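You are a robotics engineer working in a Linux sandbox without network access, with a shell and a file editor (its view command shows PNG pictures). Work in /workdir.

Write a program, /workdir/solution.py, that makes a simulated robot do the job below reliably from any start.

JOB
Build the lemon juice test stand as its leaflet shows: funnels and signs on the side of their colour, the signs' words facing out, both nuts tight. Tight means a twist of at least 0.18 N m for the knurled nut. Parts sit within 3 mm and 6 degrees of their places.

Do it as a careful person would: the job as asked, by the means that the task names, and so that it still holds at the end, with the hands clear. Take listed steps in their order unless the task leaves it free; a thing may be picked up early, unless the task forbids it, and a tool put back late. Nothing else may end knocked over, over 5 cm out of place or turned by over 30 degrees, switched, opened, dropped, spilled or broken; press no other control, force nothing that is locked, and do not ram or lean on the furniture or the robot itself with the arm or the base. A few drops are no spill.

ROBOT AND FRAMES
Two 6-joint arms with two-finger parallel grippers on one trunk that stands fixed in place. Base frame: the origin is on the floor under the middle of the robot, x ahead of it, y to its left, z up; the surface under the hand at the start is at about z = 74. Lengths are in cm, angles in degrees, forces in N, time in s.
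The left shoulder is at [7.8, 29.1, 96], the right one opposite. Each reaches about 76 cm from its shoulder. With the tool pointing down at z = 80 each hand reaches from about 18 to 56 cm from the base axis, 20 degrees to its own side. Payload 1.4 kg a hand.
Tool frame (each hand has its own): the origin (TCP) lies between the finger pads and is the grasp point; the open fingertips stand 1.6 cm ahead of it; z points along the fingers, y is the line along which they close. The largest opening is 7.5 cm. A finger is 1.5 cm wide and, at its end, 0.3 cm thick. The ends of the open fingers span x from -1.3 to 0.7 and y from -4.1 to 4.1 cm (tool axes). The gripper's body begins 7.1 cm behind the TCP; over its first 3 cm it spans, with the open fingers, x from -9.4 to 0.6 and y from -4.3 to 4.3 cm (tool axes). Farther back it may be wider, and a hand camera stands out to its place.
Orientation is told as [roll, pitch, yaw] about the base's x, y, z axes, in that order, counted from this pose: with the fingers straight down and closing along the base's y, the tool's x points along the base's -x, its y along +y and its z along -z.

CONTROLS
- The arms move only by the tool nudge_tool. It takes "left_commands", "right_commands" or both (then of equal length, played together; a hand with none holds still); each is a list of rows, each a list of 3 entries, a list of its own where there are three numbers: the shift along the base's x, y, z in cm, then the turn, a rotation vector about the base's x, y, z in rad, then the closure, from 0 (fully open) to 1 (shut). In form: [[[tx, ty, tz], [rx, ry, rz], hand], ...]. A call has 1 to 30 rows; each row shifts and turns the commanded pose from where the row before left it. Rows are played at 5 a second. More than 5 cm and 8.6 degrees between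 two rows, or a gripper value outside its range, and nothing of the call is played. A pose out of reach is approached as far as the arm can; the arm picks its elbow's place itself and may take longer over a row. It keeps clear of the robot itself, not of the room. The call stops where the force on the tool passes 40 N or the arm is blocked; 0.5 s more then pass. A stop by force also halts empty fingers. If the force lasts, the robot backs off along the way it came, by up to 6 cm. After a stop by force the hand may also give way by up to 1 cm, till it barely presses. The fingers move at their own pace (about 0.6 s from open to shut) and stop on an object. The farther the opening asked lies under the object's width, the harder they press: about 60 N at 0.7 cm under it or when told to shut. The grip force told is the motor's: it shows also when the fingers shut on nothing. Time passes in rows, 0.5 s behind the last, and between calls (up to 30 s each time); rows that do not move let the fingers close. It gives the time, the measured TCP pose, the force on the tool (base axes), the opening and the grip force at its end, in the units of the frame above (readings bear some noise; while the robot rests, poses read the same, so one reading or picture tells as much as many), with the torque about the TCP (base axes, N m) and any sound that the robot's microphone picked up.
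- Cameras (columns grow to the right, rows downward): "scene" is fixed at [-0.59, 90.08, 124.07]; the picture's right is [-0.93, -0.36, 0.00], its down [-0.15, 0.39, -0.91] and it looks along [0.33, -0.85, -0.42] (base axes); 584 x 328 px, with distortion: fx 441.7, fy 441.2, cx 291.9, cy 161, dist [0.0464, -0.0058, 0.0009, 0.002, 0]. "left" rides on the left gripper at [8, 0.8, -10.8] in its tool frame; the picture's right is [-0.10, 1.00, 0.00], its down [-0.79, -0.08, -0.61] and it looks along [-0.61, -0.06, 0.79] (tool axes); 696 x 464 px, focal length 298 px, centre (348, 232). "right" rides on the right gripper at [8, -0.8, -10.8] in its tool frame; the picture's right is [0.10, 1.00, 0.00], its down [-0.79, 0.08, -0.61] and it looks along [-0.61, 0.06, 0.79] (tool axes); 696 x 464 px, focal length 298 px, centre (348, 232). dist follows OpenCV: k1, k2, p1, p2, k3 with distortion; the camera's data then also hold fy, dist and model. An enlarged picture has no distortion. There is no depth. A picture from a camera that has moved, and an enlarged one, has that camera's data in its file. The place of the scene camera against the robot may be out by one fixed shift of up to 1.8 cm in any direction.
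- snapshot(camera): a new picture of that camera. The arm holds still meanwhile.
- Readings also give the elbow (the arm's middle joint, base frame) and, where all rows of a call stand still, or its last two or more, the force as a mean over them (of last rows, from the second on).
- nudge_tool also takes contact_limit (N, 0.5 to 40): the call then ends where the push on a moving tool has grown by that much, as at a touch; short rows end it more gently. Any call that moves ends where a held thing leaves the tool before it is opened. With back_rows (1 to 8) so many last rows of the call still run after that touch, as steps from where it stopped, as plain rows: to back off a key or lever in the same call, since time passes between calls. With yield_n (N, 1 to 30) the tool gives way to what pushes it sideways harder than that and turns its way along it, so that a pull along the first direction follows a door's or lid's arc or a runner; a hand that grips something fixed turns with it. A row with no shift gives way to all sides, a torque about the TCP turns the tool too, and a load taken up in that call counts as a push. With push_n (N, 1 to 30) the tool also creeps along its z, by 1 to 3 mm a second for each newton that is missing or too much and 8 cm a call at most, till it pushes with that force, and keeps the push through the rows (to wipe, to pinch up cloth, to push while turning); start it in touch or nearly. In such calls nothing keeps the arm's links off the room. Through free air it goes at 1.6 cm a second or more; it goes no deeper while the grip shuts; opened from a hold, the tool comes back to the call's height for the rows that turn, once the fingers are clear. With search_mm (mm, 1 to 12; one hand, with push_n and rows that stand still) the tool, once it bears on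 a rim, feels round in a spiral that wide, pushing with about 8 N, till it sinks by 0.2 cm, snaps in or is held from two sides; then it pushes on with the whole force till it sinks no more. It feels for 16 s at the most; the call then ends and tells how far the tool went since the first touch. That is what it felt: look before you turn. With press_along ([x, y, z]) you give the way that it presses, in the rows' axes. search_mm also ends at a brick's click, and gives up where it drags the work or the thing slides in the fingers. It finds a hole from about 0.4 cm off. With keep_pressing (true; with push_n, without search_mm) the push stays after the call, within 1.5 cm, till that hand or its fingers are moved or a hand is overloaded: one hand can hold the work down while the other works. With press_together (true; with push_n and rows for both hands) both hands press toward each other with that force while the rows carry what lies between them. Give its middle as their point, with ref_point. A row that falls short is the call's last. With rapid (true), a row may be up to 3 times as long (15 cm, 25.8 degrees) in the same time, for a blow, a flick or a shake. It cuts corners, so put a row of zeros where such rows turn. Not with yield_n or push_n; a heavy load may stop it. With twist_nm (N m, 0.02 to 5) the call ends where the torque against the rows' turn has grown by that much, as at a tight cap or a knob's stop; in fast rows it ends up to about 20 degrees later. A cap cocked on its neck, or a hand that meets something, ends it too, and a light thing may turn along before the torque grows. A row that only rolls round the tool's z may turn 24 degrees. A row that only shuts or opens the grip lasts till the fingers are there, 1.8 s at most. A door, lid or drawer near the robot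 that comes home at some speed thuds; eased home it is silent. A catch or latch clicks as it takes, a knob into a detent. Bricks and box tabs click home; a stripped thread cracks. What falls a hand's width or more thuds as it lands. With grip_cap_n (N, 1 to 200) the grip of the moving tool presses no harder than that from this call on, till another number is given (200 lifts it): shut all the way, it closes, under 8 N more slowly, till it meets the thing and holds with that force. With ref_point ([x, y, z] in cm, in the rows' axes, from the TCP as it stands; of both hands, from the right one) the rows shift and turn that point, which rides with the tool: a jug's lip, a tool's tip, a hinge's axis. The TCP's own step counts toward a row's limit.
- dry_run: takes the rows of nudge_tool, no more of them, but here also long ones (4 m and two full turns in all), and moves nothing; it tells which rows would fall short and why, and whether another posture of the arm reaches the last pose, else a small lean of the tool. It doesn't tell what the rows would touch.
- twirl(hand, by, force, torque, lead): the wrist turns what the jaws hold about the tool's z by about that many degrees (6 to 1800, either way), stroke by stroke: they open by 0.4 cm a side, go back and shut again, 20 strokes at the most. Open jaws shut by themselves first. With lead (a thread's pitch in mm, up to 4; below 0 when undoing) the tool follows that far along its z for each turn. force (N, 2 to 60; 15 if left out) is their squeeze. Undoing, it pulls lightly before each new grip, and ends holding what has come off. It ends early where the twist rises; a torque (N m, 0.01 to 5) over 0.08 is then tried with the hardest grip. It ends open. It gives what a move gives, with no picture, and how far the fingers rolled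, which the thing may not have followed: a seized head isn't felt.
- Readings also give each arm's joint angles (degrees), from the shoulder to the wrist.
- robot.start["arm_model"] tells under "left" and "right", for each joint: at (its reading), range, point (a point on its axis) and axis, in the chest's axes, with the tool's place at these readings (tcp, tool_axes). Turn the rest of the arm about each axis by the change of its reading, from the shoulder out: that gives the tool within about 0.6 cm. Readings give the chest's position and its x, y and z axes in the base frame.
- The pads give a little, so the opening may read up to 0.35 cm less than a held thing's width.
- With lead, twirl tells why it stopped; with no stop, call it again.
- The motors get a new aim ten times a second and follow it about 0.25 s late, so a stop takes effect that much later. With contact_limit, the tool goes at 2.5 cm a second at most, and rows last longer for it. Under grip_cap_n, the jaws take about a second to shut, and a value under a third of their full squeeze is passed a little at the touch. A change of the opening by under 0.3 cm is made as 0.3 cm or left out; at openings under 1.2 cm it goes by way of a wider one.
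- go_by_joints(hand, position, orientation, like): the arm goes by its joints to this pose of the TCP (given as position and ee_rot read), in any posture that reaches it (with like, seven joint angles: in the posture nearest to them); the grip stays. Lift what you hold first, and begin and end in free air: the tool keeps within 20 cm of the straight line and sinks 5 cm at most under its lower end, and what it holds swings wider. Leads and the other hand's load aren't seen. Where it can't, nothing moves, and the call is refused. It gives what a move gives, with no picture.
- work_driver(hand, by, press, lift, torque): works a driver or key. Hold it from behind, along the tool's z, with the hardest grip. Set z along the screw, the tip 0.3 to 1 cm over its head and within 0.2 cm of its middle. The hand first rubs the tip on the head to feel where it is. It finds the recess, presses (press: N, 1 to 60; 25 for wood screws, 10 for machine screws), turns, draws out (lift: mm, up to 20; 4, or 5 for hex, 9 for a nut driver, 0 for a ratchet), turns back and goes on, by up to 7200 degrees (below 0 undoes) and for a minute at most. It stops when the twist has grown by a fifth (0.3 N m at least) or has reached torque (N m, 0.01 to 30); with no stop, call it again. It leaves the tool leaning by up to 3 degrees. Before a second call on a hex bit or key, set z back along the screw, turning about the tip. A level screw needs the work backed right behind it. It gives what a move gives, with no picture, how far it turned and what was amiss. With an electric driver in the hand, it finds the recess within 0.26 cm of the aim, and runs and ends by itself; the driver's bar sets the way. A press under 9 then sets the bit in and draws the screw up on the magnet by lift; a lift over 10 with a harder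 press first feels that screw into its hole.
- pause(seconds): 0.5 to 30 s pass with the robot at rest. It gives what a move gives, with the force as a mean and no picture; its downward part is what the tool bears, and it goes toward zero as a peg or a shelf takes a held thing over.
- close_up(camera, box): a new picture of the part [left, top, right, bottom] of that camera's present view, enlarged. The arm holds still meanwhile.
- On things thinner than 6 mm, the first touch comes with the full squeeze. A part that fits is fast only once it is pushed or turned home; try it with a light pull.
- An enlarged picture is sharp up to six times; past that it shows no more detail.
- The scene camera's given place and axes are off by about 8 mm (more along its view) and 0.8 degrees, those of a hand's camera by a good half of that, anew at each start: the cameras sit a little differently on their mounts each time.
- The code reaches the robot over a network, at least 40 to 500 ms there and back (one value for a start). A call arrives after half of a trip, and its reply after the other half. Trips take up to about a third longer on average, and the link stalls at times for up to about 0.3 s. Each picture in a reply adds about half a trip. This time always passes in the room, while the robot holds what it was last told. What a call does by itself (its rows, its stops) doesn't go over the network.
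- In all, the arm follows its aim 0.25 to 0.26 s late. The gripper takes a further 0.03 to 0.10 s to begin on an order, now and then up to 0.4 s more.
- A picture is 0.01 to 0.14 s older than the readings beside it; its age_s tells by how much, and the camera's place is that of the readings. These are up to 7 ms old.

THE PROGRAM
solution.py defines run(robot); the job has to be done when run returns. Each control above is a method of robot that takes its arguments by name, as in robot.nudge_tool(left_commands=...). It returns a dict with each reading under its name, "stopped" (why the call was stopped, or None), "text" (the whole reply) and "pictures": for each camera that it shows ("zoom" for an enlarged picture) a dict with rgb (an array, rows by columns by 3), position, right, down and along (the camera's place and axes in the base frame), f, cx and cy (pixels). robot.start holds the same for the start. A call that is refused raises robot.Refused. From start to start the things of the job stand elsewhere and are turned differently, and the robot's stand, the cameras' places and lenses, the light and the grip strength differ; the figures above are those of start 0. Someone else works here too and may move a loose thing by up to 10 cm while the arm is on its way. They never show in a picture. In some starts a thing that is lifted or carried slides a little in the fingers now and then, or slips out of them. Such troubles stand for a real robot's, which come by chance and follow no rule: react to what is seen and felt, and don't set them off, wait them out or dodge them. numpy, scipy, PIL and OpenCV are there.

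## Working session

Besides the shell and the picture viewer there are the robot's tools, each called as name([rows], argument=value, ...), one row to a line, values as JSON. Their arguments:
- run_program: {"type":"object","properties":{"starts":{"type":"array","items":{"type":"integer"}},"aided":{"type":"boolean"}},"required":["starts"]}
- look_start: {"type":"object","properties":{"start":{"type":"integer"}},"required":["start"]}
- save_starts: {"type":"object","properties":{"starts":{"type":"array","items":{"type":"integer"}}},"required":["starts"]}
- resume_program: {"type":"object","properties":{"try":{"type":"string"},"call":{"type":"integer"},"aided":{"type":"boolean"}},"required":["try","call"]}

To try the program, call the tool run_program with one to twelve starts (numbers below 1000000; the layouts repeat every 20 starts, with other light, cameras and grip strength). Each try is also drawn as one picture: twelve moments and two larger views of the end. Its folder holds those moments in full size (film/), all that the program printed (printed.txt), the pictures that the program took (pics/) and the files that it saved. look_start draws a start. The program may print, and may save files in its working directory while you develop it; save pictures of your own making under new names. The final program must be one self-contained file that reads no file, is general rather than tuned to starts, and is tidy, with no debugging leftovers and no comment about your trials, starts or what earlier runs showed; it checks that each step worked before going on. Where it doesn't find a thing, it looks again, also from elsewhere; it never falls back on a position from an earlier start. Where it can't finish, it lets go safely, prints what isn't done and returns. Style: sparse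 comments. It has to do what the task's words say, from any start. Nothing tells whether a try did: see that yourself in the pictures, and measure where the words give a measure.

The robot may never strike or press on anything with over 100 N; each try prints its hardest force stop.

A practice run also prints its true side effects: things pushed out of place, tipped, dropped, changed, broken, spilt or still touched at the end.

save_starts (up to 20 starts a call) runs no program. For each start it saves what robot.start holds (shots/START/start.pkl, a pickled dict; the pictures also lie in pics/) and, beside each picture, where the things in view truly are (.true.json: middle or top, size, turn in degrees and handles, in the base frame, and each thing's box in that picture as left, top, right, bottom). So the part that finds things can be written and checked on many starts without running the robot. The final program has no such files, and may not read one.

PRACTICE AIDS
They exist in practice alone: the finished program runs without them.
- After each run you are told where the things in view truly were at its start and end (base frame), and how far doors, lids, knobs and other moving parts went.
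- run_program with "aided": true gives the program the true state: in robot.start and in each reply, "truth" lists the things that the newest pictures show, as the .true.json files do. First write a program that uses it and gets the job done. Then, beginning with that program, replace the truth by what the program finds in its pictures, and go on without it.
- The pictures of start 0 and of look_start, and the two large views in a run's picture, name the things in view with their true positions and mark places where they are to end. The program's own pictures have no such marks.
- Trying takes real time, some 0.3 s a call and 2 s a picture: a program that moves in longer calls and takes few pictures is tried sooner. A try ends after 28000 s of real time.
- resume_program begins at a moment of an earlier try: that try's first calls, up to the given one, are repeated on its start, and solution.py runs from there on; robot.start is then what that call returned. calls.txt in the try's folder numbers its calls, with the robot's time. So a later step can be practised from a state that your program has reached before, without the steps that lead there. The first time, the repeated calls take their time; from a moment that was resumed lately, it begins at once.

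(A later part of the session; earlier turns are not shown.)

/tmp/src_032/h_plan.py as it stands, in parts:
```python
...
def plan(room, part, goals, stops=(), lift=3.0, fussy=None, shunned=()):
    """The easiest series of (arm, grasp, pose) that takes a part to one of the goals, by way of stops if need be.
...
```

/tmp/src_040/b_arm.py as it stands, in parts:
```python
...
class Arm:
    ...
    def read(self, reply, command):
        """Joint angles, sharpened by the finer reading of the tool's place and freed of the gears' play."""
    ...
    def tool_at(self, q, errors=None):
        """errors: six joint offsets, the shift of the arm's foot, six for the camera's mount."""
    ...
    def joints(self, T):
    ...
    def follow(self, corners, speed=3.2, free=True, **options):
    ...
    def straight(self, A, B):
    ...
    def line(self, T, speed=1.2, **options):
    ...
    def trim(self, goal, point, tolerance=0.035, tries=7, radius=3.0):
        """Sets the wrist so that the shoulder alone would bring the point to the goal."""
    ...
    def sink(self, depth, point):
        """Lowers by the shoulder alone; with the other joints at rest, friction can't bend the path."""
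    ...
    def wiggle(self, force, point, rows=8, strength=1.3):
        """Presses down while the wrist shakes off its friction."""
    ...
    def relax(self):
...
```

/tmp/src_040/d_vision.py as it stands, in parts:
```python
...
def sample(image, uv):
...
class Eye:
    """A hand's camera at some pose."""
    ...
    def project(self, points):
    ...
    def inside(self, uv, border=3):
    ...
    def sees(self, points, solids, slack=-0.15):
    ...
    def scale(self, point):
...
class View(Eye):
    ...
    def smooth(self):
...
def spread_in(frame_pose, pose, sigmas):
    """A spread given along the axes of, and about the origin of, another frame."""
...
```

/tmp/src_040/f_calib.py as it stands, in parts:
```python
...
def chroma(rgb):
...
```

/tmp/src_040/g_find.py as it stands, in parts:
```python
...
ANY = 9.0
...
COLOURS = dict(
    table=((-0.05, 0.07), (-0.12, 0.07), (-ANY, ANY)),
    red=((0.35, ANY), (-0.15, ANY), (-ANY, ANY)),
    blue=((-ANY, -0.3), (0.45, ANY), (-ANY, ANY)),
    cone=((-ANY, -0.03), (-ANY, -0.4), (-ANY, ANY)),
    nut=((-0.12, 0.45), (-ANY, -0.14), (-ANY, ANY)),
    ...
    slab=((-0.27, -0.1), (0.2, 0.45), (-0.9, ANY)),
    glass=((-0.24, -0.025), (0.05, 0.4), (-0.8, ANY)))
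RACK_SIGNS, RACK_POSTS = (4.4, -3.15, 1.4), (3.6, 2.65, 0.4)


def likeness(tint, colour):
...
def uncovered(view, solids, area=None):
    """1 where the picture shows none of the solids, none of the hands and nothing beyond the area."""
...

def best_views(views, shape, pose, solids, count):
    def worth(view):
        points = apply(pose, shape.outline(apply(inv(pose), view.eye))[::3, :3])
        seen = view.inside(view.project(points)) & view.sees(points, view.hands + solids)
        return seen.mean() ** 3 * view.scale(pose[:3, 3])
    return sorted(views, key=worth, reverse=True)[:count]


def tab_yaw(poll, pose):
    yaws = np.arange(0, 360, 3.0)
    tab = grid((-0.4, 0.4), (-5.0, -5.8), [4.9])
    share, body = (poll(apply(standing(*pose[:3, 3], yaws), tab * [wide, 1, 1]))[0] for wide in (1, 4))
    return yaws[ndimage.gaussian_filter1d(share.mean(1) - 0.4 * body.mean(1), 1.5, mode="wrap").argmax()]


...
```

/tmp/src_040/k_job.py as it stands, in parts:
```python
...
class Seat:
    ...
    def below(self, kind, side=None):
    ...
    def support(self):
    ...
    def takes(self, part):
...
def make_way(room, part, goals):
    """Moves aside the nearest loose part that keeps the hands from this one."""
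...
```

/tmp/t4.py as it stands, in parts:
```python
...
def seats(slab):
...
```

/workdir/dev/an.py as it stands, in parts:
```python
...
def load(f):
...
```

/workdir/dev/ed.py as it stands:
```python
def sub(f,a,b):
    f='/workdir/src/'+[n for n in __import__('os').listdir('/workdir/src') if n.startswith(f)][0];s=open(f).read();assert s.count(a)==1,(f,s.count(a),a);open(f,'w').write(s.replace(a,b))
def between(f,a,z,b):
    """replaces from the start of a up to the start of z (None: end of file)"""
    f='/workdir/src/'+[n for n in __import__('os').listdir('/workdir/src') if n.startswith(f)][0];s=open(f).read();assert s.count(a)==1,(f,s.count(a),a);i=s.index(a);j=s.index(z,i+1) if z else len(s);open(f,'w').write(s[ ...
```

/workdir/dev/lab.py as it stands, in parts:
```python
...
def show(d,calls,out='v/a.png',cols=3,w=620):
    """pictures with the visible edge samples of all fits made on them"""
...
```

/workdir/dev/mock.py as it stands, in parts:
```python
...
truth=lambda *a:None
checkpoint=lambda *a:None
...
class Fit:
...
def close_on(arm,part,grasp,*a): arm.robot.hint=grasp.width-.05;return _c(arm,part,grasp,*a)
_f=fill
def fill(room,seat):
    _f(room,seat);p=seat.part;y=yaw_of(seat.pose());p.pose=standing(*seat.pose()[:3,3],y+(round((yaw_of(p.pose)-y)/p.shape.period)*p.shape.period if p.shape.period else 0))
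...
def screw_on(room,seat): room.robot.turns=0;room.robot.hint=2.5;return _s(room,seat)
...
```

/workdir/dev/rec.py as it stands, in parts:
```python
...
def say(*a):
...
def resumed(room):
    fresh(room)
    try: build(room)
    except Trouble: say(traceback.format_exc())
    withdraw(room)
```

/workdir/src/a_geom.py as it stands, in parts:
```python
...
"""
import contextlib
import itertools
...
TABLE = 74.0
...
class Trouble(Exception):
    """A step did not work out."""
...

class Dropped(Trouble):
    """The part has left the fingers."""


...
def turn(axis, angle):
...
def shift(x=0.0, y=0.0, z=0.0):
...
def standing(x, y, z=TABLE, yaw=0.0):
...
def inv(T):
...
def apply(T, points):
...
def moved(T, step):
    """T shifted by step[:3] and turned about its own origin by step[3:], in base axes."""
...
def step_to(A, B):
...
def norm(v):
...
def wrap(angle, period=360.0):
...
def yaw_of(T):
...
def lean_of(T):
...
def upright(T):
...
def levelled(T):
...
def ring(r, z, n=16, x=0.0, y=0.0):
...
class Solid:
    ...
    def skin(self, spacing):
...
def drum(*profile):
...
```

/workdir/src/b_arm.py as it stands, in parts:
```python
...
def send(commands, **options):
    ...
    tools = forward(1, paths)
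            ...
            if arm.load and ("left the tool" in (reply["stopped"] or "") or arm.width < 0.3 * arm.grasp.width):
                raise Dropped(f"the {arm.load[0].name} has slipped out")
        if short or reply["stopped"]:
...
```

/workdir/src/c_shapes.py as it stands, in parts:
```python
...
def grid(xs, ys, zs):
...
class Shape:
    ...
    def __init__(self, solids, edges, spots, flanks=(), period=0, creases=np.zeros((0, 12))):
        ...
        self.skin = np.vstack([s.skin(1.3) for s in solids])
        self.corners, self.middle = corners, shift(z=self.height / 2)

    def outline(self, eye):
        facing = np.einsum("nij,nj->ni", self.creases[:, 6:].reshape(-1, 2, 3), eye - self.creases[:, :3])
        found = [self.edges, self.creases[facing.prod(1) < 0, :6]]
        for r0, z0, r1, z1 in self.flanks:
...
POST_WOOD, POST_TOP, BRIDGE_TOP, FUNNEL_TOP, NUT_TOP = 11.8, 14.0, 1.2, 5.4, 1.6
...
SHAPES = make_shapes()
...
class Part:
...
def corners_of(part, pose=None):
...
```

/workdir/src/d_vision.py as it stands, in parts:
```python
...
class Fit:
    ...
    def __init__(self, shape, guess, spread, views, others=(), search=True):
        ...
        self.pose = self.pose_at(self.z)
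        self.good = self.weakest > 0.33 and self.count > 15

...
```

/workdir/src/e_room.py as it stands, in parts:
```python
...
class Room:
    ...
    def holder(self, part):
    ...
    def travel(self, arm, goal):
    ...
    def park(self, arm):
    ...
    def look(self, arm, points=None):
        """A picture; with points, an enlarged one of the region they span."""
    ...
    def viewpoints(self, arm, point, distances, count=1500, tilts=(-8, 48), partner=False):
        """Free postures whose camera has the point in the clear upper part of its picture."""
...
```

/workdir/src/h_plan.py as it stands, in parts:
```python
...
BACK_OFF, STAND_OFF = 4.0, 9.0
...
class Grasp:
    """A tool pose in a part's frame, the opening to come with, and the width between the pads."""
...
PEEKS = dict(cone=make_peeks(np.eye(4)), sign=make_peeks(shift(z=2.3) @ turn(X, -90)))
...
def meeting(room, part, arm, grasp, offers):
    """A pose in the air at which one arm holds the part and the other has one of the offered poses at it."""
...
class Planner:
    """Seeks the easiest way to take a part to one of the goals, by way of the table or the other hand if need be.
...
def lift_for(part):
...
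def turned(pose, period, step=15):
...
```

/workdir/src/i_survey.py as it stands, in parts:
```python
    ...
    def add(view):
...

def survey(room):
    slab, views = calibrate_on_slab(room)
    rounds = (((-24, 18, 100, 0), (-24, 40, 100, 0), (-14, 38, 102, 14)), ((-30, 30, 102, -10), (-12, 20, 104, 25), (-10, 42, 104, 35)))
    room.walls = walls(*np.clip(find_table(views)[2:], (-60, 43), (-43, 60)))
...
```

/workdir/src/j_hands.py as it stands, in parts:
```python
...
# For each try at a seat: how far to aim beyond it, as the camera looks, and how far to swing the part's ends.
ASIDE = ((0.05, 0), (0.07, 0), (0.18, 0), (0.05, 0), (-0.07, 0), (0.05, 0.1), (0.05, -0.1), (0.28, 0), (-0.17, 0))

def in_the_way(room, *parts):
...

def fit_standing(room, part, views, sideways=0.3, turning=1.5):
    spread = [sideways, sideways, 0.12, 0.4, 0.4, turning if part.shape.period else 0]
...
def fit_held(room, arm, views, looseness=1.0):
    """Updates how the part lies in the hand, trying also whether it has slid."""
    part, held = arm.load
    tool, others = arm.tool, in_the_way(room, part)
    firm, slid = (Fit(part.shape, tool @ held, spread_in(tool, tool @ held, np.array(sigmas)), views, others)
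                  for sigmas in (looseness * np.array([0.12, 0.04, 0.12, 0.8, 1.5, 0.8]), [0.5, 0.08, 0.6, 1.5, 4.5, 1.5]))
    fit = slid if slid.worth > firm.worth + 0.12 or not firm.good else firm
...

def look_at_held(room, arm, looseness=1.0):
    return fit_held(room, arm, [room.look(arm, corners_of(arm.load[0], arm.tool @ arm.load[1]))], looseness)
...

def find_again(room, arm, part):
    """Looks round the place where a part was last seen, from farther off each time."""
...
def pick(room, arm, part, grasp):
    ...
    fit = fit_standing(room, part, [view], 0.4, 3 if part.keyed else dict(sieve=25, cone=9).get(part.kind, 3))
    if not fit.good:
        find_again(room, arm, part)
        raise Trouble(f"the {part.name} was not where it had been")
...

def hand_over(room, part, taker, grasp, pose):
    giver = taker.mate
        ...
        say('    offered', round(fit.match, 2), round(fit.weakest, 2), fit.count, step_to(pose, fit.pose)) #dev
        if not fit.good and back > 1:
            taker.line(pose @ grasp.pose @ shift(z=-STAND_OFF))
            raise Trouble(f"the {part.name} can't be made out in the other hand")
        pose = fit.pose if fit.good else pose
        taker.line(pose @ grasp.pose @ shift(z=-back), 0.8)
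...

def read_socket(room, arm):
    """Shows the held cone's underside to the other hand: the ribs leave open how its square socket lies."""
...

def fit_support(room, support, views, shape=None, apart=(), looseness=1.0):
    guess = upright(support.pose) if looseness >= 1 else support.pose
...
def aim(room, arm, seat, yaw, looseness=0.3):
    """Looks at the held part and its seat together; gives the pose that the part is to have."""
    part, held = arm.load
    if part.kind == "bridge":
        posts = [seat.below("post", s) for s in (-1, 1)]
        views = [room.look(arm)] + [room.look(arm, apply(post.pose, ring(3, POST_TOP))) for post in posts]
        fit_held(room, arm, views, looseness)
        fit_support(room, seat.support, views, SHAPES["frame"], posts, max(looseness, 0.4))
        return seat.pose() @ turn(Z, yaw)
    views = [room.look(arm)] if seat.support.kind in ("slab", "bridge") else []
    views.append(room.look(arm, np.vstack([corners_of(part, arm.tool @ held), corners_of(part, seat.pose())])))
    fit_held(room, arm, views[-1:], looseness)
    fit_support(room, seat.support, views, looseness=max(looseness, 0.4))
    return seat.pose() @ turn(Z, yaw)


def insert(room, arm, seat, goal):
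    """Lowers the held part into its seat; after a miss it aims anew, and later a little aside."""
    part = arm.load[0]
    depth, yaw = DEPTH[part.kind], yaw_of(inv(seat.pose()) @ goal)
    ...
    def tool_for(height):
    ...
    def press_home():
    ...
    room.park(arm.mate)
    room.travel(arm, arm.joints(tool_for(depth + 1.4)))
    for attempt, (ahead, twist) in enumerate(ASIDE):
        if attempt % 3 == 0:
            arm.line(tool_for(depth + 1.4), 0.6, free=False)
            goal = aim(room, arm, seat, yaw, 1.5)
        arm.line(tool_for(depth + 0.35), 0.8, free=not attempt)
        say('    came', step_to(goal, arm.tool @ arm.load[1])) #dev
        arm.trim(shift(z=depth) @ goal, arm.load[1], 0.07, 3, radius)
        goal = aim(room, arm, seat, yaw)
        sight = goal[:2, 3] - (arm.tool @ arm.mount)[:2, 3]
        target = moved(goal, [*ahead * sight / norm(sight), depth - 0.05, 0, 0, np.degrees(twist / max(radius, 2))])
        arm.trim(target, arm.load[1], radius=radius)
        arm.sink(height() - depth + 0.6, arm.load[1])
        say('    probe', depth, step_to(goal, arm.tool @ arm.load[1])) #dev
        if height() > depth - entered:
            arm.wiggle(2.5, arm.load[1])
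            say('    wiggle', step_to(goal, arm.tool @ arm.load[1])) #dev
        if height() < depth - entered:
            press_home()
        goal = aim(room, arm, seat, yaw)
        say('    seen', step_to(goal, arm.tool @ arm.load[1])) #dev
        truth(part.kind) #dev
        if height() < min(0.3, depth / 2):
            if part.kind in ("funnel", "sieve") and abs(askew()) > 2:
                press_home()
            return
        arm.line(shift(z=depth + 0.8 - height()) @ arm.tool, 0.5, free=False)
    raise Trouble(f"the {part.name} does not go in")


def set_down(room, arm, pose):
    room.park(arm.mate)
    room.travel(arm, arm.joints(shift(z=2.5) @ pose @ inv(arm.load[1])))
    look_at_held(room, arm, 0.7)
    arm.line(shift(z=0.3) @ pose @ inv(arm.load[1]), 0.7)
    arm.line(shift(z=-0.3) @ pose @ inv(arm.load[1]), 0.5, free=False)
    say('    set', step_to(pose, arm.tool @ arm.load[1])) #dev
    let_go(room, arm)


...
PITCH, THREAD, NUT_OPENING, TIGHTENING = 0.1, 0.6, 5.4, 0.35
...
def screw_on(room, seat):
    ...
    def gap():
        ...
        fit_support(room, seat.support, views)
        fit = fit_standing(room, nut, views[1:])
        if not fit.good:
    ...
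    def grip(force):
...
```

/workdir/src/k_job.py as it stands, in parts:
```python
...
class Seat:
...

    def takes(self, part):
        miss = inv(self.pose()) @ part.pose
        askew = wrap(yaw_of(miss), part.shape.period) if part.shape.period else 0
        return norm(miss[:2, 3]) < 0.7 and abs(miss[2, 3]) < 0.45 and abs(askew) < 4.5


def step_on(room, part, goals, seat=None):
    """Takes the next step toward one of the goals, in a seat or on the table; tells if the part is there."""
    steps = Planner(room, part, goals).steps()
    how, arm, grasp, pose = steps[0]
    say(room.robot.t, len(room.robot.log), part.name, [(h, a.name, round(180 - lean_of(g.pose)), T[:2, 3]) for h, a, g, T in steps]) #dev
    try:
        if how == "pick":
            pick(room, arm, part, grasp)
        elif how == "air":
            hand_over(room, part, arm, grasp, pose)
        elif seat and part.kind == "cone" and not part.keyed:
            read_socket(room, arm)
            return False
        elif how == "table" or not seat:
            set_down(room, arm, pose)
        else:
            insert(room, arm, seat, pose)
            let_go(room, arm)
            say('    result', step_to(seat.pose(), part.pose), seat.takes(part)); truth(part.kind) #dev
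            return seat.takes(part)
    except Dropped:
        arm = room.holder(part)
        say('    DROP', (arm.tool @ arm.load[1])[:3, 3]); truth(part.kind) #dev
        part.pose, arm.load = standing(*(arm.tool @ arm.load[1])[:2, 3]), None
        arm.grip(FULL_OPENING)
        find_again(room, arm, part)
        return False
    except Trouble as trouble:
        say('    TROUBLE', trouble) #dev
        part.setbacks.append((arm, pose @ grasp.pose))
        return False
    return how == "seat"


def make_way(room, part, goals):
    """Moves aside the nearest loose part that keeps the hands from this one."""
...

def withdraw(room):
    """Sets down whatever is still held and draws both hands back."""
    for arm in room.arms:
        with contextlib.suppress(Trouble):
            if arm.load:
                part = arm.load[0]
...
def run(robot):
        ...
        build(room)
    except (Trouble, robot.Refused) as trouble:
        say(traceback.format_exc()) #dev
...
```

```bash
cd /workdir && python3 - <<'E'
import re,glob,collections,numpy as np
R=collections.defaultdict(list);P=collections.defaultdict(list);H=collections.defaultdict(list)
for d in sorted(glob.glob('runs/03[89]_start*')+glob.glob('runs/040_start*')):
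    L=open(d+'/say.txt').read().split('\n')
    for a,b in zip(L,L[1:]):
        m=re.match(r'    see (?:red |blue )?(\w+) ([\d.]+) ([\d.]+) (\d+)',a)
        if m and b.startswith('    result'): R[m[1]].append((float(m[2]),float(m[3]),int(m[4])))
        m=re.match(r'    see (?:red |blue )?(\w+) ([\d.]+) ([\d.]+) (\d+)',b)
        if m and "[('pick'" in a: P[m[1]].append((float(m[2]),float(m[3]),int(m[4])))
        m=re.match(r'    held (?:red |blue )?(\w+) ([\d.]+) ([\d.]+) (\d+)',b)
        if m: H[m[1]].append((float(m[2]),float(m[3]),int(m[4])))
for n,D in(('result',R),('pick',P),('held',H)):
    print(n)
    for k,v in D.items(): print('  ',k,len(v),'med',np.median(v,0).round(2),sorted(v)[:5])
E
grep -B3 -A8 "result" runs/040_start43/say.txt | tail -14 | cut -c1-150
```

```text
result
   sign 36 med [ 0.96  0.94 71.  ] [(0.76, 0.53, 70), (0.82, 0.58, 71), (0.88, 0.8, 71), (0.89, 0.61, 70), (0.9, 0.78, 73)]
   glass 36 med [  0.76   0.6  132.  ] [(0.53, 0.45, 132), (0.54, 0.35, 136), (0.56, 0.38, 131), (0.62, 0.45, 136), (0.62, 0.46, 132)]
   post 35 med [ 0.88  0.76 77.  ] [(0.67, 0.33, 80), (0.82, 0.68, 66), (0.83, 0.68, 77), (0.83, 0.7, 73), (0.83, 0.73, 77)]
   bridge 13 med [  0.84   0.73 213.  ] [(0.72, 0.57, 213), (0.77, 0.65, 213), (0.81, 0.66, 212), (0.81, 0.69, 217), (0.83, 0.67, 216)]
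   nut 24 med [ 0.79  0.68 84.  ] [(0.46, 0.38, 169), (0.7, 0.47, 84), (0.72, 0.48, 84), (0.72, 0.52, 84), (0.73, 0.55, 84)]
   funnel 22 med [  0.78   0.6  147.5 ] [(0.68, 0.55, 144), (0.74, 0.51, 156), (0.74, 0.52, 136), (0.75, 0.6, 150), (0.75, 0.64, 161)]
   sieve 22 med [  0.81   0.74 152.  ] [(0.77, 0.65, 135), (0.78, 0.72, 158), (0.78, 0.74, 157), (0.79, 0.63, 152), (0.79, 0.65, 154)]
   cone 20 med [ 0.84  0.74 73.5 ] [(0.69, 0.53, 76), (0.76, 0.62, 77), (0.76, 0.67, 73), (0.78, 0.72, 72), (0.79, 0.7, 70)]
pick
   sign 36 med [ 0.97  0.94 71.  ] [(0.87, 0.66, 69), (0.94, 0.79, 73), (0.94, 0.89, 67), (0.94, 0.89, 75), (0.95, 0.86, 71)]
   glass 45 med [  0.7    0.53 153.  ] [(0.14, 0.03, 154), (0.19, 0.06, 157), (0.49, 0.3, 153), (0.5, 0.28, 157), (0.52, 0.32, 153)]
   post 59 med [ 0.85  0.7  77.  ] [(0.14, 0.04, 69), (0.14, 0.11, 94), (0.15, 0.14, 68), (0.17, 0.07, 76), (0.19, 0.12, 94)]
   bridge 22 med [  0.9    0.81 225.5 ] [(0.74, 0.32, 221), (0.8, 0.63, 226), (0.84, 0.71, 222), (0.84, 0.72, 230), (0.86, 0.73, 229)]
   nut 33 med [ 0.79  0.7  84.  ] [(0.04, 0.03, 83), (0.69, 0.46, 84), (0.7, 0.47, 84), (0.7, 0.51, 84), (0.71, 0.48, 84)]
   funnel 37 med [  0.74   0.53 167.  ] [(0.66, 0.29, 196), (0.69, 0.33, 190), (0.69, 0.38, 192), (0.7, 0.51, 164), (0.72, 0.28, 167)]
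   sieve 44 med [  0.8    0.68 152.  ] [(0.7, 0.64, 149), (0.74, 0.54, 150), (0.75, 0.64, 149), (0.75, 0.66, 157), (0.75, 0.68, 148)]
   cone 28 med [  0.82   0.72 122.5 ] [(0.08, 0.07, 124), (0.29, 0.19, 123), (0.72, 0.5, 124), (0.76, 0.59, 122), (0.77, 0.59, 125)]
held
   sign 289 med [ 0.98  0.97 73.  ] [(0.81, 0.74, 65), (0.84, 0.19, 66), (0.84, 0.61, 57), (0.87, 0.78, 66), (0.88, 0.77, 67)]
   glass 186 med [  0.71   0.56 126.  ] [(0.36, 0.11, 123), (0.41, 0.06, 128), (0.41, 0.08, 129), (0.51, 0.09, 130), (0.51, 0.1, 130)]
   post 328 med [ 0.82  0.69 55.  ] [(0.62, 0.28, 55), (0.62, 0.49, 57), (0.65, 0.33, 41), (0.66, 0.32, 55), (0.66, 0.49, 55)]
   bridge 115 med [  0.85   0.72 282.  ] [(0.71, 0.53, 290), (0.73, 0.58, 300), (0.73, 0.63, 269), (0.75, 0.59, 199), (0.76, 0.72, 278)]
   nut 189 med [ 0.86  0.82 64.  ] [(0.72, 0.62, 56), (0.74, 0.48, 66), (0.75, 0.66, 64), (0.76, 0.61, 66), (0.77, 0.63, 63)]
   funnel 147 med [  0.73   0.6  131.  ] [(0.29, 0.2, 79), (0.6, 0.52, 133), (0.6, 0.53, 134), (0.62, 0.47, 61), (0.63, 0.52, 136)]
   sieve 137 med [  0.85   0.79 119.  ] [(0.76, 0.63, 121), (0.77, 0.72, 120), (0.77, 0.72, 121), (0.78, 0.64, 121), (0.79, 0.58, 120)]
   cone 155 med [  0.89   0.83 112.  ] [(0.79, 0.58, 113), (0.79, 0.74, 114), (0.81, 0.66, 112), (0.81, 0.68, 112), (0.82, 0.65, 112)]
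    held nut 0.91 0.82 62 [-0.12 -0.    0.08  0.12 -0.13 -0.01] 
--
    TRUE [('knurled nut', [62.1, -14.6, 89.4], 46.0, 0), ('knurled nut', [36.8, 34.8, 74.8], -94.0, 0)]
    see nut 0.34 0.29 84 [-0.58 -0.4  -0.13  0.11 -0.03  0.  ]
    see nut 0.46 0.38 169 [-0.38  0.41  0.04  0.02  0.01 -0.  ]
    result [-0.3   0.37  0.24  0.02  0.33 15.08] True
    TRUE [('knurled nut', [61.3, -14.4, 88.8], 58.0, 48), ('knurled nut', [36.8, 34.8, 74.8], -94.0, 0)]
    base bridge 0.84 0.61 257 [-0.18  0.08 -0.03  0.69  0.21 -0.02]
    see nut 0.4 0.34 84 [ 0.65  0.1   0.19  0.14 -0.04  0.  ]
    TRUE [('knurled nut', [61.3, -14.4, 88.8], 58.0, 48), ('knurled nut', [36.8, 34.8, 74.8], -94.0, 0)]
    base bridge 0.79 0.49 248 [-0.12  0.07 -0.02 -0.08  0.22  0.13]
    see nut 0.27 0.21 84 [ 0.15 -0.21 -0.29  0.04 -0.03  0.  ]
Traceback (most recent call last):
  File "solution.py", line 2084, in run
```

```bash
cd /workdir && cat > /tmp/e2.py <<'E'
exec(open('/workdir/dev/ed.py').read())
sub('d_','self.good = self.weakest > 0.33 and self.count > 15','self.good = self.match > 0.47 and self.weakest > 0.25 and self.count > 15')
sub('c_','''        self.corners, self.middle = corners, shift(z=self.height / 2)
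''','''        self.corners, self.middle = corners, shift(z=self.height / 2)
        inner = np.vstack([p + 0.3 * (s.middle - p) / np.maximum(norm(s.middle - p), 0.3)[:, None]
                           for s in solids for p in [s.skin(1.3)]])
        self.body = np.random.default_rng(0).permutation(inner)[:60]
''')
sub('g_','''    glass=((-0.24, -0.025), (0.05, 0.4), (-0.8, ANY)))
''','''    glass=((-0.24, -0.025), (0.05, 0.4), (-0.8, ANY)))
COLOURS["rack"] = COLOURS["table"]
''')
open('/workdir/src/g_find.py','a').write('''
def look_alike(colour, other):
    a, b = np.array(COLOURS[colour]), np.array(COLOURS[other])
    return (np.maximum(a[:, 0], b[:, 0]) < np.minimum(a[:, 1], b[:, 1])).all() and other != "rack"


def colour_votes(room, part, views):
    """A score for points: 1 where all views show the part's colour, below 0 where they show bare table."""
    twins = [p for p in room.parts if not look_alike(part.colour, p.colour)] + [part]
    area = np.add(room.table, (1, -1, 1, -1)).tolist() if look_alike(part.colour, "slab") else None
    maps = []
    for view in views:
        like = likeness(chroma(view.smooth()) - view.arm.wood, part.colour)
        maps.append(like * uncovered(view, room.solids(twins) + room.fixtures, area)
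                    - 0.5 * (1 - like) * uncovered(view, room.solids([part])))
    return lambda points: sum(sample(m, np.clip(v.project(points), -9, 999)) for v, m in zip(views, maps)) / len(views)


def tumbled(votes, shape, table, count=10):
    """Unlike poses, in any attitude, at which a shape gathers the most votes."""
    rng = np.random.default_rng(0)
    cells = grid(np.arange(table[0] - 2, table[1], 0.8), np.arange(table[2], table[3], 0.8), TABLE + np.arange(0.4, 21, 1.0))
    weights = np.maximum(votes(cells) - 0.25, 0).astype(float) ** 3
    if not weights.any():
        return []
    poses = shift(*cells[rng.choice(len(cells), 1500, p=weights / weights.sum())].T)
    poses[:, :3, :3] = Rotation.random(len(poses), random_state=0).as_matrix()
    body, scores = apply(inv(shape.middle), shape.body), np.full(len(poses), -np.inf)
    for size in np.geomspace(1, 0.1, 60):
        steps = rng.normal(size=(len(poses), 6)) * size * rng.random((len(poses), 1))
        tried = shift(*(poses[:, :3, 3] + 0.3 * norm(body).max() * steps[:, :3]).T)
        tried[:, :3, :3] = Rotation.from_rotvec(0.5 * steps[:, 3:]).as_matrix() @ poses[:, :3, :3]
        height = apply(tried, body)[..., 2].min(1) - TABLE - 0.1
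        tried[:, 2, 3] -= np.minimum(height, 0)
        score = votes(apply(tried, body)).mean(1) - 0.01 * np.clip(height, 0, 2)
        poses[score > scores], scores = tried[score > scores], np.maximum(score, scores)
    found = []
    while len(found) < count and scores.max() > 0.15:
        best = poses[scores.argmax()]
        found.append(best @ inv(shape.middle))
        along = (poses[:, :3, :3] * best[:3, :3]).sum(1) > 0.9
        scores[(norm(poses[:, :3, 3] - best[:3, 3]) < 2) & along[:, Z] & (along[:, X] | (shape.period < 180))] = 0
    return found


SIGN_TURNS = SHAPES["sign"].middle @ turn(Y, [0, 0, 180, 180]) @ turn(Z, [0, 180, 0, 180]) @ inv(SHAPES["sign"].middle)


def read_sign(view, pose):
    """Of a sign's four like poses the one that agrees with the face in view, and whether that face has the words."""
    xs, scores = np.arange(-2.2, 2.3, 0.1), []
    for T in pose @ SIGN_TURNS:
        words, foot = (apply(T, grid(xs, [-0.2], zs)) for zs in (np.arange(1.4, 4.3, 0.1), np.arange(0.3, 1.0, 0.1)))
        words, foot = (sample(view.smooth(), view.project(p)).min(-1) for p in (words, foot))
        white = 1.3 * np.median(words) + 25
        scores.append((words > white).mean() - 2 * (foot > white).mean() if apply(inv(T), view.eye)[Y] < 0 else 0.07)
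    say('    words', np.array(scores)) #dev
    return pose @ SIGN_TURNS[np.argmax(scores)], max(scores) > 0.07

''')
between('j_','def fit_standing','def look_at_held','''def fit_resting(room, part, views, sideways=0.3, turning=1.5, guess=None, vertical=0.12):
    shape, guess = part.shape, levelled(part.pose if guess is None else guess)
    angles = np.array([0.4, 0.4, turning])
    if lean_of(guess) > 1:
        levers = [norm(np.delete(apply(inv(shape.middle), shape.corners), axis, 1)).max() for axis in (X, Y, Z)]
        angles = np.maximum(np.minimum(np.degrees(sideways / np.array(levers)), 10), [0, 0, turning])
    spread = spread_in(guess @ shape.middle, guess, np.r_[0, 0, 0, angles * [1, 1, shape.period > 0]])
    spread[:3, :3] = np.diag([sideways, sideways, vertical])
    fit = Fit(shape, guess, spread, views, in_the_way(room, part))
    say('    see', part.name, round(fit.match, 2), round(fit.weakest, 2), fit.count, step_to(guess, fit.pose)) #dev
    return fit


def fit_held(room, arm, views, looseness=1.0):
    """Updates how the part lies in the hand, trying also whether it has slid."""
    part, held = arm.load
    tool, others = arm.tool, in_the_way(room, part)

    def fit_within(*sigmas):
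        return Fit(part.shape, tool @ held, spread_in(tool, tool @ held, np.array(sigmas)), views, others)

    fit = fit_within(*looseness * np.array([0.12, 0.04, 0.12, 0.8, 1.5, 0.8]))
    for sigmas in ((0.5, 0.08, 0.6, 1.5, 4.5, 1.5), (0.7, 0.12, 0.9, 3, 14, 3)):
        slid = fit_within(*sigmas)
        if slid.worth > fit.worth + 0.12 * fit.good:
            fit = slid
            fit.slid = True #dev
        if fit.good:
            arm.load = part, inv(tool) @ fit.pose
            break
    say('    held', part.name, round(fit.match, 2), round(fit.weakest, 2), fit.count, step_to(held, inv(tool) @ fit.pose), 'SLID' * hasattr(fit, 'slid')) #dev
    return fit


''')
between('j_','def find_again','def hand_over','''def look_round(room, part, place, closely=False):
    """Pictures of a place from three sides, keeping clear of all that may lie about it."""
    arm = min(room.arms, key=lambda arm: (bool(arm.load), -arm.side * place[Y]))
    column = drum((13, 0), (13, max(corners_of(part)[:, 2].max() - TABLE, 5)))
    views, fixtures = [], room.fixtures
    room.fixtures = fixtures + [(column, standing(*part.pose[:2, 3]))]
    try:
        room.park(arm.mate)
        q = room.viewpoints(arm, place, (24, 50) if closely else (32, 58), 4000, partner=True)
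        eyes = (arm.tool_at(q) @ arm.mount)[:, :3, 3]
        sight = place - eyes
        slope = np.degrees(np.arcsin(-sight[:, 2] / norm(sight)))
        cost = np.abs(slope - 60) + norm(sight) + 60 * ~Eye(shift(*place)).sees(eyes, room.solids([part]))
        for bearing in np.array([-45, 0, 45]) * arm.side:
            turned_off = np.abs(np.degrees(np.arctan2(sight[:, 1], sight[:, 0])) - bearing)
            for k in np.argsort(cost + turned_off)[:3]:
                with contextlib.suppress(NoWay):
                    room.travel(arm, q[k])
                    size = norm(part.shape.body - part.shape.middle[:3, 3]).max() + 2.5
                    views.append(room.look(arm, place + size * np.vstack([np.eye(3), -np.eye(3)]) if closely else None))
                    break
            cost = cost + 40 * (norm(eyes - eyes[k]) < 8) if len(q) else cost
    finally:
        room.fixtures = fixtures
    return views


def likeliest(room, part, views, guesses):
    """The best score, for colour and edges together, that the part gets at a guess or anywhere else, and the pose."""
    votes, found = colour_votes(room, part, views), [(0, part.pose)]
    turning = dict(sieve=25, cone=9).get(part.kind, 2)
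    for k, guess in enumerate([*guesses, *tumbled(votes, part.shape, room.table)]):
        fit = fit_resting(room, part, views, 0.4, turning, guess, 0.3)
        colour = max(votes(apply(fit.pose, part.shape.body)).mean(), 0.3 * (k < len(guesses)))
        found.append((0.5 * colour + fit.worth * min(1, fit.count / 60), levelled(fit.pose)))
        say('      like', round(colour, 2), round(found[-1][0], 2), (fit.pose @ part.shape.middle)[:3, 3], round(lean_of(fit.pose))) #dev
    return max(found, key=lambda option: option[0])


def find_again(room, part, *guesses):
    """Seeks a part, however it may lie: round its last place, then all over the table. Gives the wide views of it."""
    front, _, right, left = room.table
    last, guesses = np.r_[(part.pose @ part.shape.middle)[:2, 3], TABLE + 3], [part.pose, *guesses]
    elsewhere = grid((front + 12, front + 40), np.linspace(right + 20, left - 20, 3), [TABLE + 3])
    for place in [last, *sorted(elsewhere, key=lambda place: norm(place - last))]:
        views = look_round(room, part, place)
        score, pose = likeliest(room, part, views, guesses) if views else (0, None)
        if score > 0.6:
            close = look_round(room, part, (pose @ part.shape.middle)[:3, 3], closely=True) or views
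            score, pose = likeliest(room, part, close, [pose])
            say('    found again', part.name, round(score, 2), (pose @ part.shape.middle)[:3, 3], round(lean_of(pose))); truth(part.kind) #dev
        if score > 0.75:
            if norm(step_to(part.pose, pose)) > 10 or lean_of(pose) > 6:
                part.keyed = part.kind not in ("sign", "cone")
            if part.kind == "sign" and not part.keyed:
                pose, part.keyed = read_sign(max(close, key=lambda view: abs(apply(inv(pose), view.eye)[Y])), pose)
            if part.kind == "bridge" and lean_of(pose) > 90:
                pose = levelled(pose @ part.shape.middle @ turn(X, 180) @ inv(part.shape.middle))
            part.pose = pose
            return views
    raise Lost(f"the {part.name} is not to be found")


def pick(room, arm, part, grasp):
    """Takes the part and lifts it, unless a closer look calls for another plan."""
    room.park(arm.mate)
    arm.opening = grasp.opening
    room.travel(arm, arm.joints(part.pose @ grasp.pose @ shift(z=-BACK_OFF)))
    view = room.look(arm, np.vstack([corners_of(part, shift(d, d) @ part.pose) for d in (-0.7, 0.7)]))
    fit = fit_resting(room, part, [view], 0.4, 3 if part.keyed and part.kind == "cone" else dict(sieve=25, cone=9).get(part.kind, 3))
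    if not fit.good:
        raise Astray(f"the {part.name} is not where it was")
    pose = fit.pose
    if part.kind == "sign" and abs(apply(inv(pose), view.eye)[Y]) > 5:
        pose, part.keyed = (lambda pose, read: (pose, read or part.keyed))(*read_sign(view, pose))
    change = step_to(part.pose, pose)
    part.pose = levelled(pose)
    if norm(change[3:]) > (6 if lean_of(part.pose) < 1 else 15) or norm(change[:3]) > 1.2:
        return
    tool = part.pose @ grasp.pose
    arm.follow(np.vstack([arm.straight(A, B) for A, B in ((arm.tool, tool @ shift(z=-3)), (tool @ shift(z=-3), tool))]), 1.0)
    say('    came', step_to(arm.tool, tool)) #dev
    arm.trim(tool, np.eye(4), 0.08, 4)
    for _ in range(2):
        if not -0.25 < arm.tool[2, 3] - tool[2, 3] < 0.15:
            arm.sink(arm.tool[2, 3] - tool[2, 3], np.eye(4))
            say('    sank', step_to(arm.tool, tool)) #dev
    if np.ptp(corners_of(part)[:, 2]) < 0.9:
        arm.sink(arm.tool[2, 3] - tool[2, 3] + 0.4, np.eye(4))
        say('    touched', step_to(arm.tool, tool)) #dev
    close_on(arm, part, grasp, part.pose)
    look_at_held(room, arm)
    arm.line(shift(z=lift_for(part)) @ arm.tool)
    look_at_held(room, arm, 0.6)


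''')
sub('j_','''        pose, part.keyed = (lambda pose, read: (pose, read or part.keyed))(*read_sign(view, pose))
''','''        pose, read = read_sign(view, pose)
        part.keyed |= read
''')
sub('j_','if not fit.good and back > 1:','if fit.match < 0.47 and back > 1:')
sub('j_','pose = fit.pose if fit.good else pose','pose = fit.pose if fit.match > 0.47 else pose')
between('j_','def read_socket','def fit_support','''def show(room, arm):
    """Shows the other hand what the part's outline leaves open: a cone's square socket, or a sign's words."""
    (part, held), viewer = arm.load, arm.mate
    found = meeting(room, part, arm, Grasp(inv(held), arm.grasp.opening, arm.grasp.width), PEEKS[part.kind])
    if not found:
        raise Trouble(f"the {part.name} can't be brought into view")
    pose, peek = found
    part.setbacks += [(arm, pose @ inv(held)), (viewer, pose @ peek.pose)]
    room.park(viewer)
    room.travel(arm, arm.joints(pose @ inv(held)))
    look_at_held(room, arm, 0.7)
    pose = arm.tool @ arm.load[1]
    room.travel(viewer, viewer.joints(pose @ peek.pose))
    view = room.look(viewer, np.vstack([corners_of(part, shift(d, d, d) @ pose) for d in (-1, 1)]))
    pose = Fit(part.shape, pose, [0.6, 0.6, 0.6, 2, 2, 2], [view]).pose
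    if part.kind == "sign":
        proper, part.keyed = read_sign(view, pose)
    else:
        options = pose @ turn(Z, [0, 30, 60])
        matches = [Fit(SHAPES["socket"], T, [0.04] * 3 + [1.5] * 3, [view], search=False).match for T in options]
        say('    socket', np.array(matches)) #dev
        proper, part.keyed = options[np.argmax(matches)], max(matches) > sorted(matches)[1] + 0.2
    arm.load = part, arm.load[1] @ inv(pose) @ proper


def let_go(room, arm, goal):
    part, held = arm.load
    arm.relax()
    part.pose, arm.load = upright(arm.tool @ held), None
    arm.grip(arm.grasp.opening)
    arm.line(arm.tool @ shift(z=-BACK_OFF))
    settled = shift(z=goal[2, 3] - part.pose[2, 3]) @ part.pose
    view = room.look(arm, np.vstack([corners_of(part), corners_of(part, settled)]))
    fit = max((fit_resting(room, part, [view], guess=T) for T in (settled, part.pose)), key=lambda fit: fit.worth)
    if not fit.good:
        raise Astray(f"the {part.name} has not stayed where it was put")
    part.pose = fit.pose


''')
sub('j_','''    say('    set', step_to(pose, arm.tool @ arm.load[1])) #dev
    let_go(room, arm)''','''    say('    set', step_to(pose, arm.tool @ arm.load[1])) #dev
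    let_go(room, arm, pose)''')
sub('j_','fit = fit_standing(room, nut, views[1:])','fit = fit_resting(room, nut, views[1:])')
sub('j_','''        if not fit.good:
            raise Trouble("the nut is not on its stud")''','''        if not fit.good or norm(step_to(seat.pose(), fit.pose)[:2]) > 0.7:
            raise Trouble("the nut is not on its stud")''')
sub('a_','''class Dropped(Trouble):
    """The part has left the fingers."""
''','''class Astray(Trouble):
    """A part has left the fingers, or is not where it was thought to be."""


class Lost(Exception):
    """A part is nowhere to be found."""
''')
sub('b_','raise Dropped(f"the {arm.load[0].name} has slipped out")','''part, held = arm.load
                part.pose, arm.load = arm.tool @ held, None
                say('    DROP', part.name, part.pose[:3, 3]); truth(part.kind) #dev
                raise Astray(f"the {part.name} has slipped out")''')
# insertion
between('j_','''    if part.kind == "bridge":
        posts''','def insert','''    if part.kind == "bridge":
        posts = [seat.below("post", s) for s in (-1, 1)]
        views = [room.look(arm)] + [room.look(arm, apply(post.pose, ring(3, POST_TOP))) for post in posts]
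        fit_held(room, arm, views, looseness)
        fit = fit_support(room, seat.support, views, SHAPES["frame"], posts, max(looseness, 0.4))
    else:
        views = [room.look(arm)] if seat.support.kind in ("slab", "bridge") else []
        views.append(room.look(arm, np.vstack([corners_of(part, arm.tool @ held), corners_of(part, seat.pose())])))
        fit_held(room, arm, views[-1:], looseness)
        fit = fit_support(room, seat.support, views, looseness=max(looseness, 0.4))
    if looseness > 1 and not fit.good:
        raise Unseen(f"the {seat.support.name} can't be made out")
    return seat.pose() @ turn(Z, yaw)


''')
sub('a_','''class Lost(''','''class Unseen(Trouble):
    """What a part is to go into does not show where it should."""


class Lost(''')
sub('j_','ASIDE = ((0.05, 0), (0.07, 0), (0.18, 0), (0.05, 0), (-0.07, 0), (0.05, 0.1), (0.05, -0.1), (0.28, 0), (-0.17, 0))',
'ASIDE = ((0.05, 0), (0.03, 0), (0.15, 0), (0.03, 0), (-0.09, 0), (0.03, 0.1), (0.03, -0.1), (0.25, 0), (-0.19, 0))')
between('j_','''    room.travel(arm, arm.joints(tool_for(depth + 1.4)))''','def set_down','''    room.travel(arm, arm.joints(tool_for(depth + 1.4)))
    beyond = 0.0
    for attempt, (ahead, twist) in enumerate(ASIDE):
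        if attempt % 3 == 0:
            arm.line(tool_for(depth + 1.4), 0.6, free=False)
            goal = aim(room, arm, seat, yaw, 1.5)
        arm.line(tool_for(depth + 0.35), 0.8, free=not attempt)
        say('    came', step_to(goal, arm.tool @ arm.load[1])) #dev
        arm.trim(shift(z=depth) @ goal, arm.load[1], 0.07, 3, radius)
        goal = aim(room, arm, seat, yaw)
        sight = goal[:3, 3] + [0, 0, depth] - (arm.tool @ arm.mount)[:3, 3]
        sight /= norm(sight[:2])
        target = moved(goal, [*(ahead + beyond) * sight[:2], depth - 0.05, 0, 0, np.degrees(twist / max(radius, 2))])
        arm.trim(target, arm.load[1], radius=radius)
        if height() > depth + 0.6:
            arm.sink(height() - depth - 0.25, arm.load[1])
            arm.trim(target, arm.load[1], tries=4, radius=radius)
        arm.sink(height() - depth + 0.6, arm.load[1])
        say('    probe', depth, step_to(goal, arm.tool @ arm.load[1])) #dev
        if height() > depth - entered:
            arm.wiggle(2.5, arm.load[1])
            say('    wiggle', step_to(goal, arm.tool @ arm.load[1])) #dev
        if height() < depth - entered:
            press_home()
        goal = aim(room, arm, seat, yaw)
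        say('    seen', step_to(goal, arm.tool @ arm.load[1]), round(beyond, 2)) #dev
        truth(part.kind) #dev
        if height() < (0.8 if part.kind == "post" else min(0.3, depth / 2.5)):
            if part.kind in ("funnel", "sieve") and abs(askew()) > 2:
                press_home()
            return
        # A part that stands on the rim has a known height, which tells how far along the line of sight it is.
        if abs(height() - depth) < 0.25:
            beyond = float(np.clip(0.8 * (height() - depth) / min(sight[Z], -0.3), -0.25, 0.35))
        arm.line(shift(z=depth + 0.8 - height()) @ arm.tool, 0.5, free=False)
    raise Trouble(f"the {part.name} does not go in")


''')
# job
between('k_','    def takes(self','def make_way','''    def takes(self, part):
        miss = inv(self.pose()) @ part.pose
        askew = wrap(yaw_of(miss), part.shape.period) if part.shape.period else 0
        low = -0.45 - THREAD * (self.kind == "nut")
        return (part.keyed and norm(miss[:2, 3]) < 0.7 and low < miss[2, 3] < 0.45 and abs(askew) < 4.5 and lean_of(miss) < 6)


def check_stand(room, views):
    """Follows the slab if it has moved, seeks each part that the views should show but don't, and reopens emptied seats."""
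    slab = room.parts[0]
    sightings = [fit.pose for fit in map(slab_in, views) if fit]
    if sightings and all(norm(step_to(slab.pose, T) * [1, 1, 0, 0, 0, 0.25]) > 1 for T in sightings):
        move = standing(*sightings[0][:2, 3], slab.pose[2, 3], yaw_of(sightings[0])) @ inv(slab.pose)
        for part in [p for p in room.parts if p.done or p is slab]:
            part.pose = move @ part.pose
    for part in room.parts[1:]:
        if part.kind == "rack" or room.holder(part):
            continue
        view, = best_views(views, part.shape, part.pose, in_the_way(room, part), 1)
        if share_seen(view, part.shape, part.pose, in_the_way(room, part)) > 0.6 and norm(part.pose[:3, 3] - view.eye) < 55:
            fit = fit_resting(room, part, [view], 0.4, dict(sieve=25, cone=9).get(part.kind, 2), vertical=0.25)
            say('    CHECK', part.name, part.done, round(fit.match, 2), round(fit.weakest, 2), fit.count, round(norm(part.pose[:3, 3] - view.eye))) #dev
            if fit.match < 0.2:
                with contextlib.suppress(Lost):
                    find_again(room, part)
                    reopen(room, part)


def reopen(room, part):
    for seat in room.seats:
        if seat.part is part and not seat.takes(part):
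            seat.part, seat.done, part.done = None, False, False


def recover(room, arm, part, guesses):
    """Draws the hand back from where a part has gone astray, and finds it and all that it has moved."""
    with contextlib.suppress(Trouble):
        arm.line(arm.tool @ shift(z=-BACK_OFF))
    check_stand(room, find_again(room, part, *guesses))


def step_on(room, part, goals, seat=None):
    """Takes the next step toward one of the goals, in a seat or on the table; tells if the part is there."""
    steps = Planner(room, part, goals).steps()
    (how, arm, grasp, pose), origin = steps[0], part.pose
    say(room.robot.t, len(room.robot.log), part.name, [(h, a.name, round(180 - lean_of(g.pose)), T[:2, 3]) for h, a, g, T in steps]) #dev
    try:
        if how == "pick":
            pick(room, arm, part, grasp)
        elif seat and not part.keyed:
            show(room, room.holder(part))
            return False
        elif how == "air":
            hand_over(room, part, arm, grasp, pose)
        elif how == "table" or not seat:
            set_down(room, arm, pose)
        else:
            insert(room, arm, seat, pose)
            let_go(room, arm, pose)
            say('    result', step_to(seat.pose(), part.pose), seat.takes(part)); truth(part.kind) #dev
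            return seat.takes(part)
        return how == "seat"
    except Trouble as trouble:
        say('    TROUBLE', trouble) #dev
        part.setbacks.append((arm, pose @ grasp.pose))
        with contextlib.suppress(Trouble):
            if isinstance(trouble, Astray):
                recover(room, arm, part, [origin, pose])
                return bool(seat) and seat.takes(part)
            if isinstance(trouble, Unseen):
                check_stand(room, look_round(room, seat.support, seat.pose()[:3, 3]))
        return False


''')
between('k_','def fill(room','def withdraw','''def find_missing(room):
    listed = collections.Counter((part.kind, part.colour) for part in room.parts)
    for kind, colour in (collections.Counter((seat.kind, seat.colour) for seat in room.seats) - listed).elements():
        part = Part(kind, standing(45, 0), None if colour == kind else colour)
        find_again(room, part)
        room.parts.append(part)


def fill(room, seat):
    """Puts a part in the seat, unless an earlier seat turns out to be empty."""
    free = [p for p in room.parts if (p.kind, p.colour) == (seat.kind, seat.colour) and not p.done]
    part = min(free, key=lambda p: (not room.holder(p), norm(p.pose[:2, 3] - seat.pose()[:2, 3])))
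    for _ in range(24):
        goals = turned(seat.pose(), 30 if part.kind == "cone" and not part.keyed else part.shape.period)
        try:
            if step_on(room, part, goals, seat):
                part.done, seat.part = True, part
        except NoWay:
            make_way(room, part, goals)
        if seat.part or seat is not next_seat(room):
            return
    raise Trouble(f"the {part.name} could not be put in its place")


def next_seat(room):
    return next((seat for seat in room.seats if not seat.done), None)


def build(room):
    for _ in range(len(room.seats) + 8):
        seat = next_seat(room)
        if not seat:
            return
        if not seat.part:
            fill(room, seat)
        try:
            if seat.part and seat.kind == "nut":
                screw_on(room, seat)
            seat.done = bool(seat.part)
            checkpoint(room, f'{seat.kind}{seat.side}') #dev
        except Trouble as trouble:
            say('    TROUBLE', trouble) #dev
            for arm in room.arms:
                arm.grip(NUT_OPENING)
            find_again(room, seat.part)
            reopen(room, seat.part)


''')
sub('k_','''        survey(room)
''','''        survey(room)
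        find_missing(room)
''')
sub('k_','except (Trouble, robot.Refused) as trouble','except (Trouble, Lost, robot.Refused) as trouble')
sub('k_','''        with contextlib.suppress(Trouble):
            if arm.load:''','''        with contextlib.suppress(Trouble, Lost):
            if arm.load:''')
sub('a_','import contextlib','import collections\nimport contextlib')
between('g_','def best_views','def tab_yaw','''def share_seen(view, shape, pose, solids):
    points = apply(pose, shape.outline(apply(inv(pose), view.eye))[::3, :3])
    return (view.inside(view.project(points)) & view.sees(points, view.hands + solids)).mean()


def best_views(views, shape, pose, solids, count):
    return sorted(views, key=lambda view: -share_seen(view, shape, pose, solids) ** 3 * view.scale(pose[:3, 3]))[:count]


''')
E
python3 /tmp/e2.py && sed -i 's/    except Trouble: say/    except (Trouble,Lost): say/' dev/rec.py && python3 mk.py && (python3 dev/mock.py 0 > /tmp/o1 2>&1 & python3 dev/mock.py 10 >/tmp/o2 2>&1; wait; cut -c1-170 /tmp/o1 | tail -8; cut -c1-170 /tmp/o2 | tail -50)
```

```text
  File "/workdir/src/k_job.py", line 145, in fill
    make_way(room, part, goals)
    ~~~~~~~~^^^^^^^^^^^^^^^^^^^
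  File "/workdir/src/k_job.py", line 124, in make_way
    raise Trouble(f"no grasp gets the {part.name} to its place")
Trouble: no grasp gets the red sign to its place

layout 0 sim 19 calls 13 cpu 99
ets the {self.part.name} to its place")
NoWay: no grasp gets the red sign to its place

During handling of the above exception, another exception occurred:

Traceback (most recent call last):
  File "/workdir/dev/mock.py", line 53, in <module>
    try: build(room)
         ~~~~~^^^^^^
  File "/workdir/src/k_job.py", line 161, in build
    fill(room, seat)
    ~~~~^^^^^^^^^^^^
  File "/workdir/dev/mock.py", line 43, in fill
    _f(room,seat);p=seat.part;y=yaw_of(seat.pose());p.pose=standing(*seat.pose()[:3,3],y+(round((yaw_of(p.pose)-y)/p.shape.period)*p.shape.period if p.shape.period else 0
    ~~^^^^^^^^^^^
  File "/workdir/src/k_job.py", line 145, in fill
    make_way(room, part, goals)
    ~~~~~~~~^^^^^^^^^^^^^^^^^^^
  File "/workdir/src/k_job.py", line 124, in make_way
    raise Trouble(f"no grasp gets the {part.name} to its place")
Trouble: no grasp gets the red sign to its place

layout 10 sim 0 calls 0 cpu 9
```

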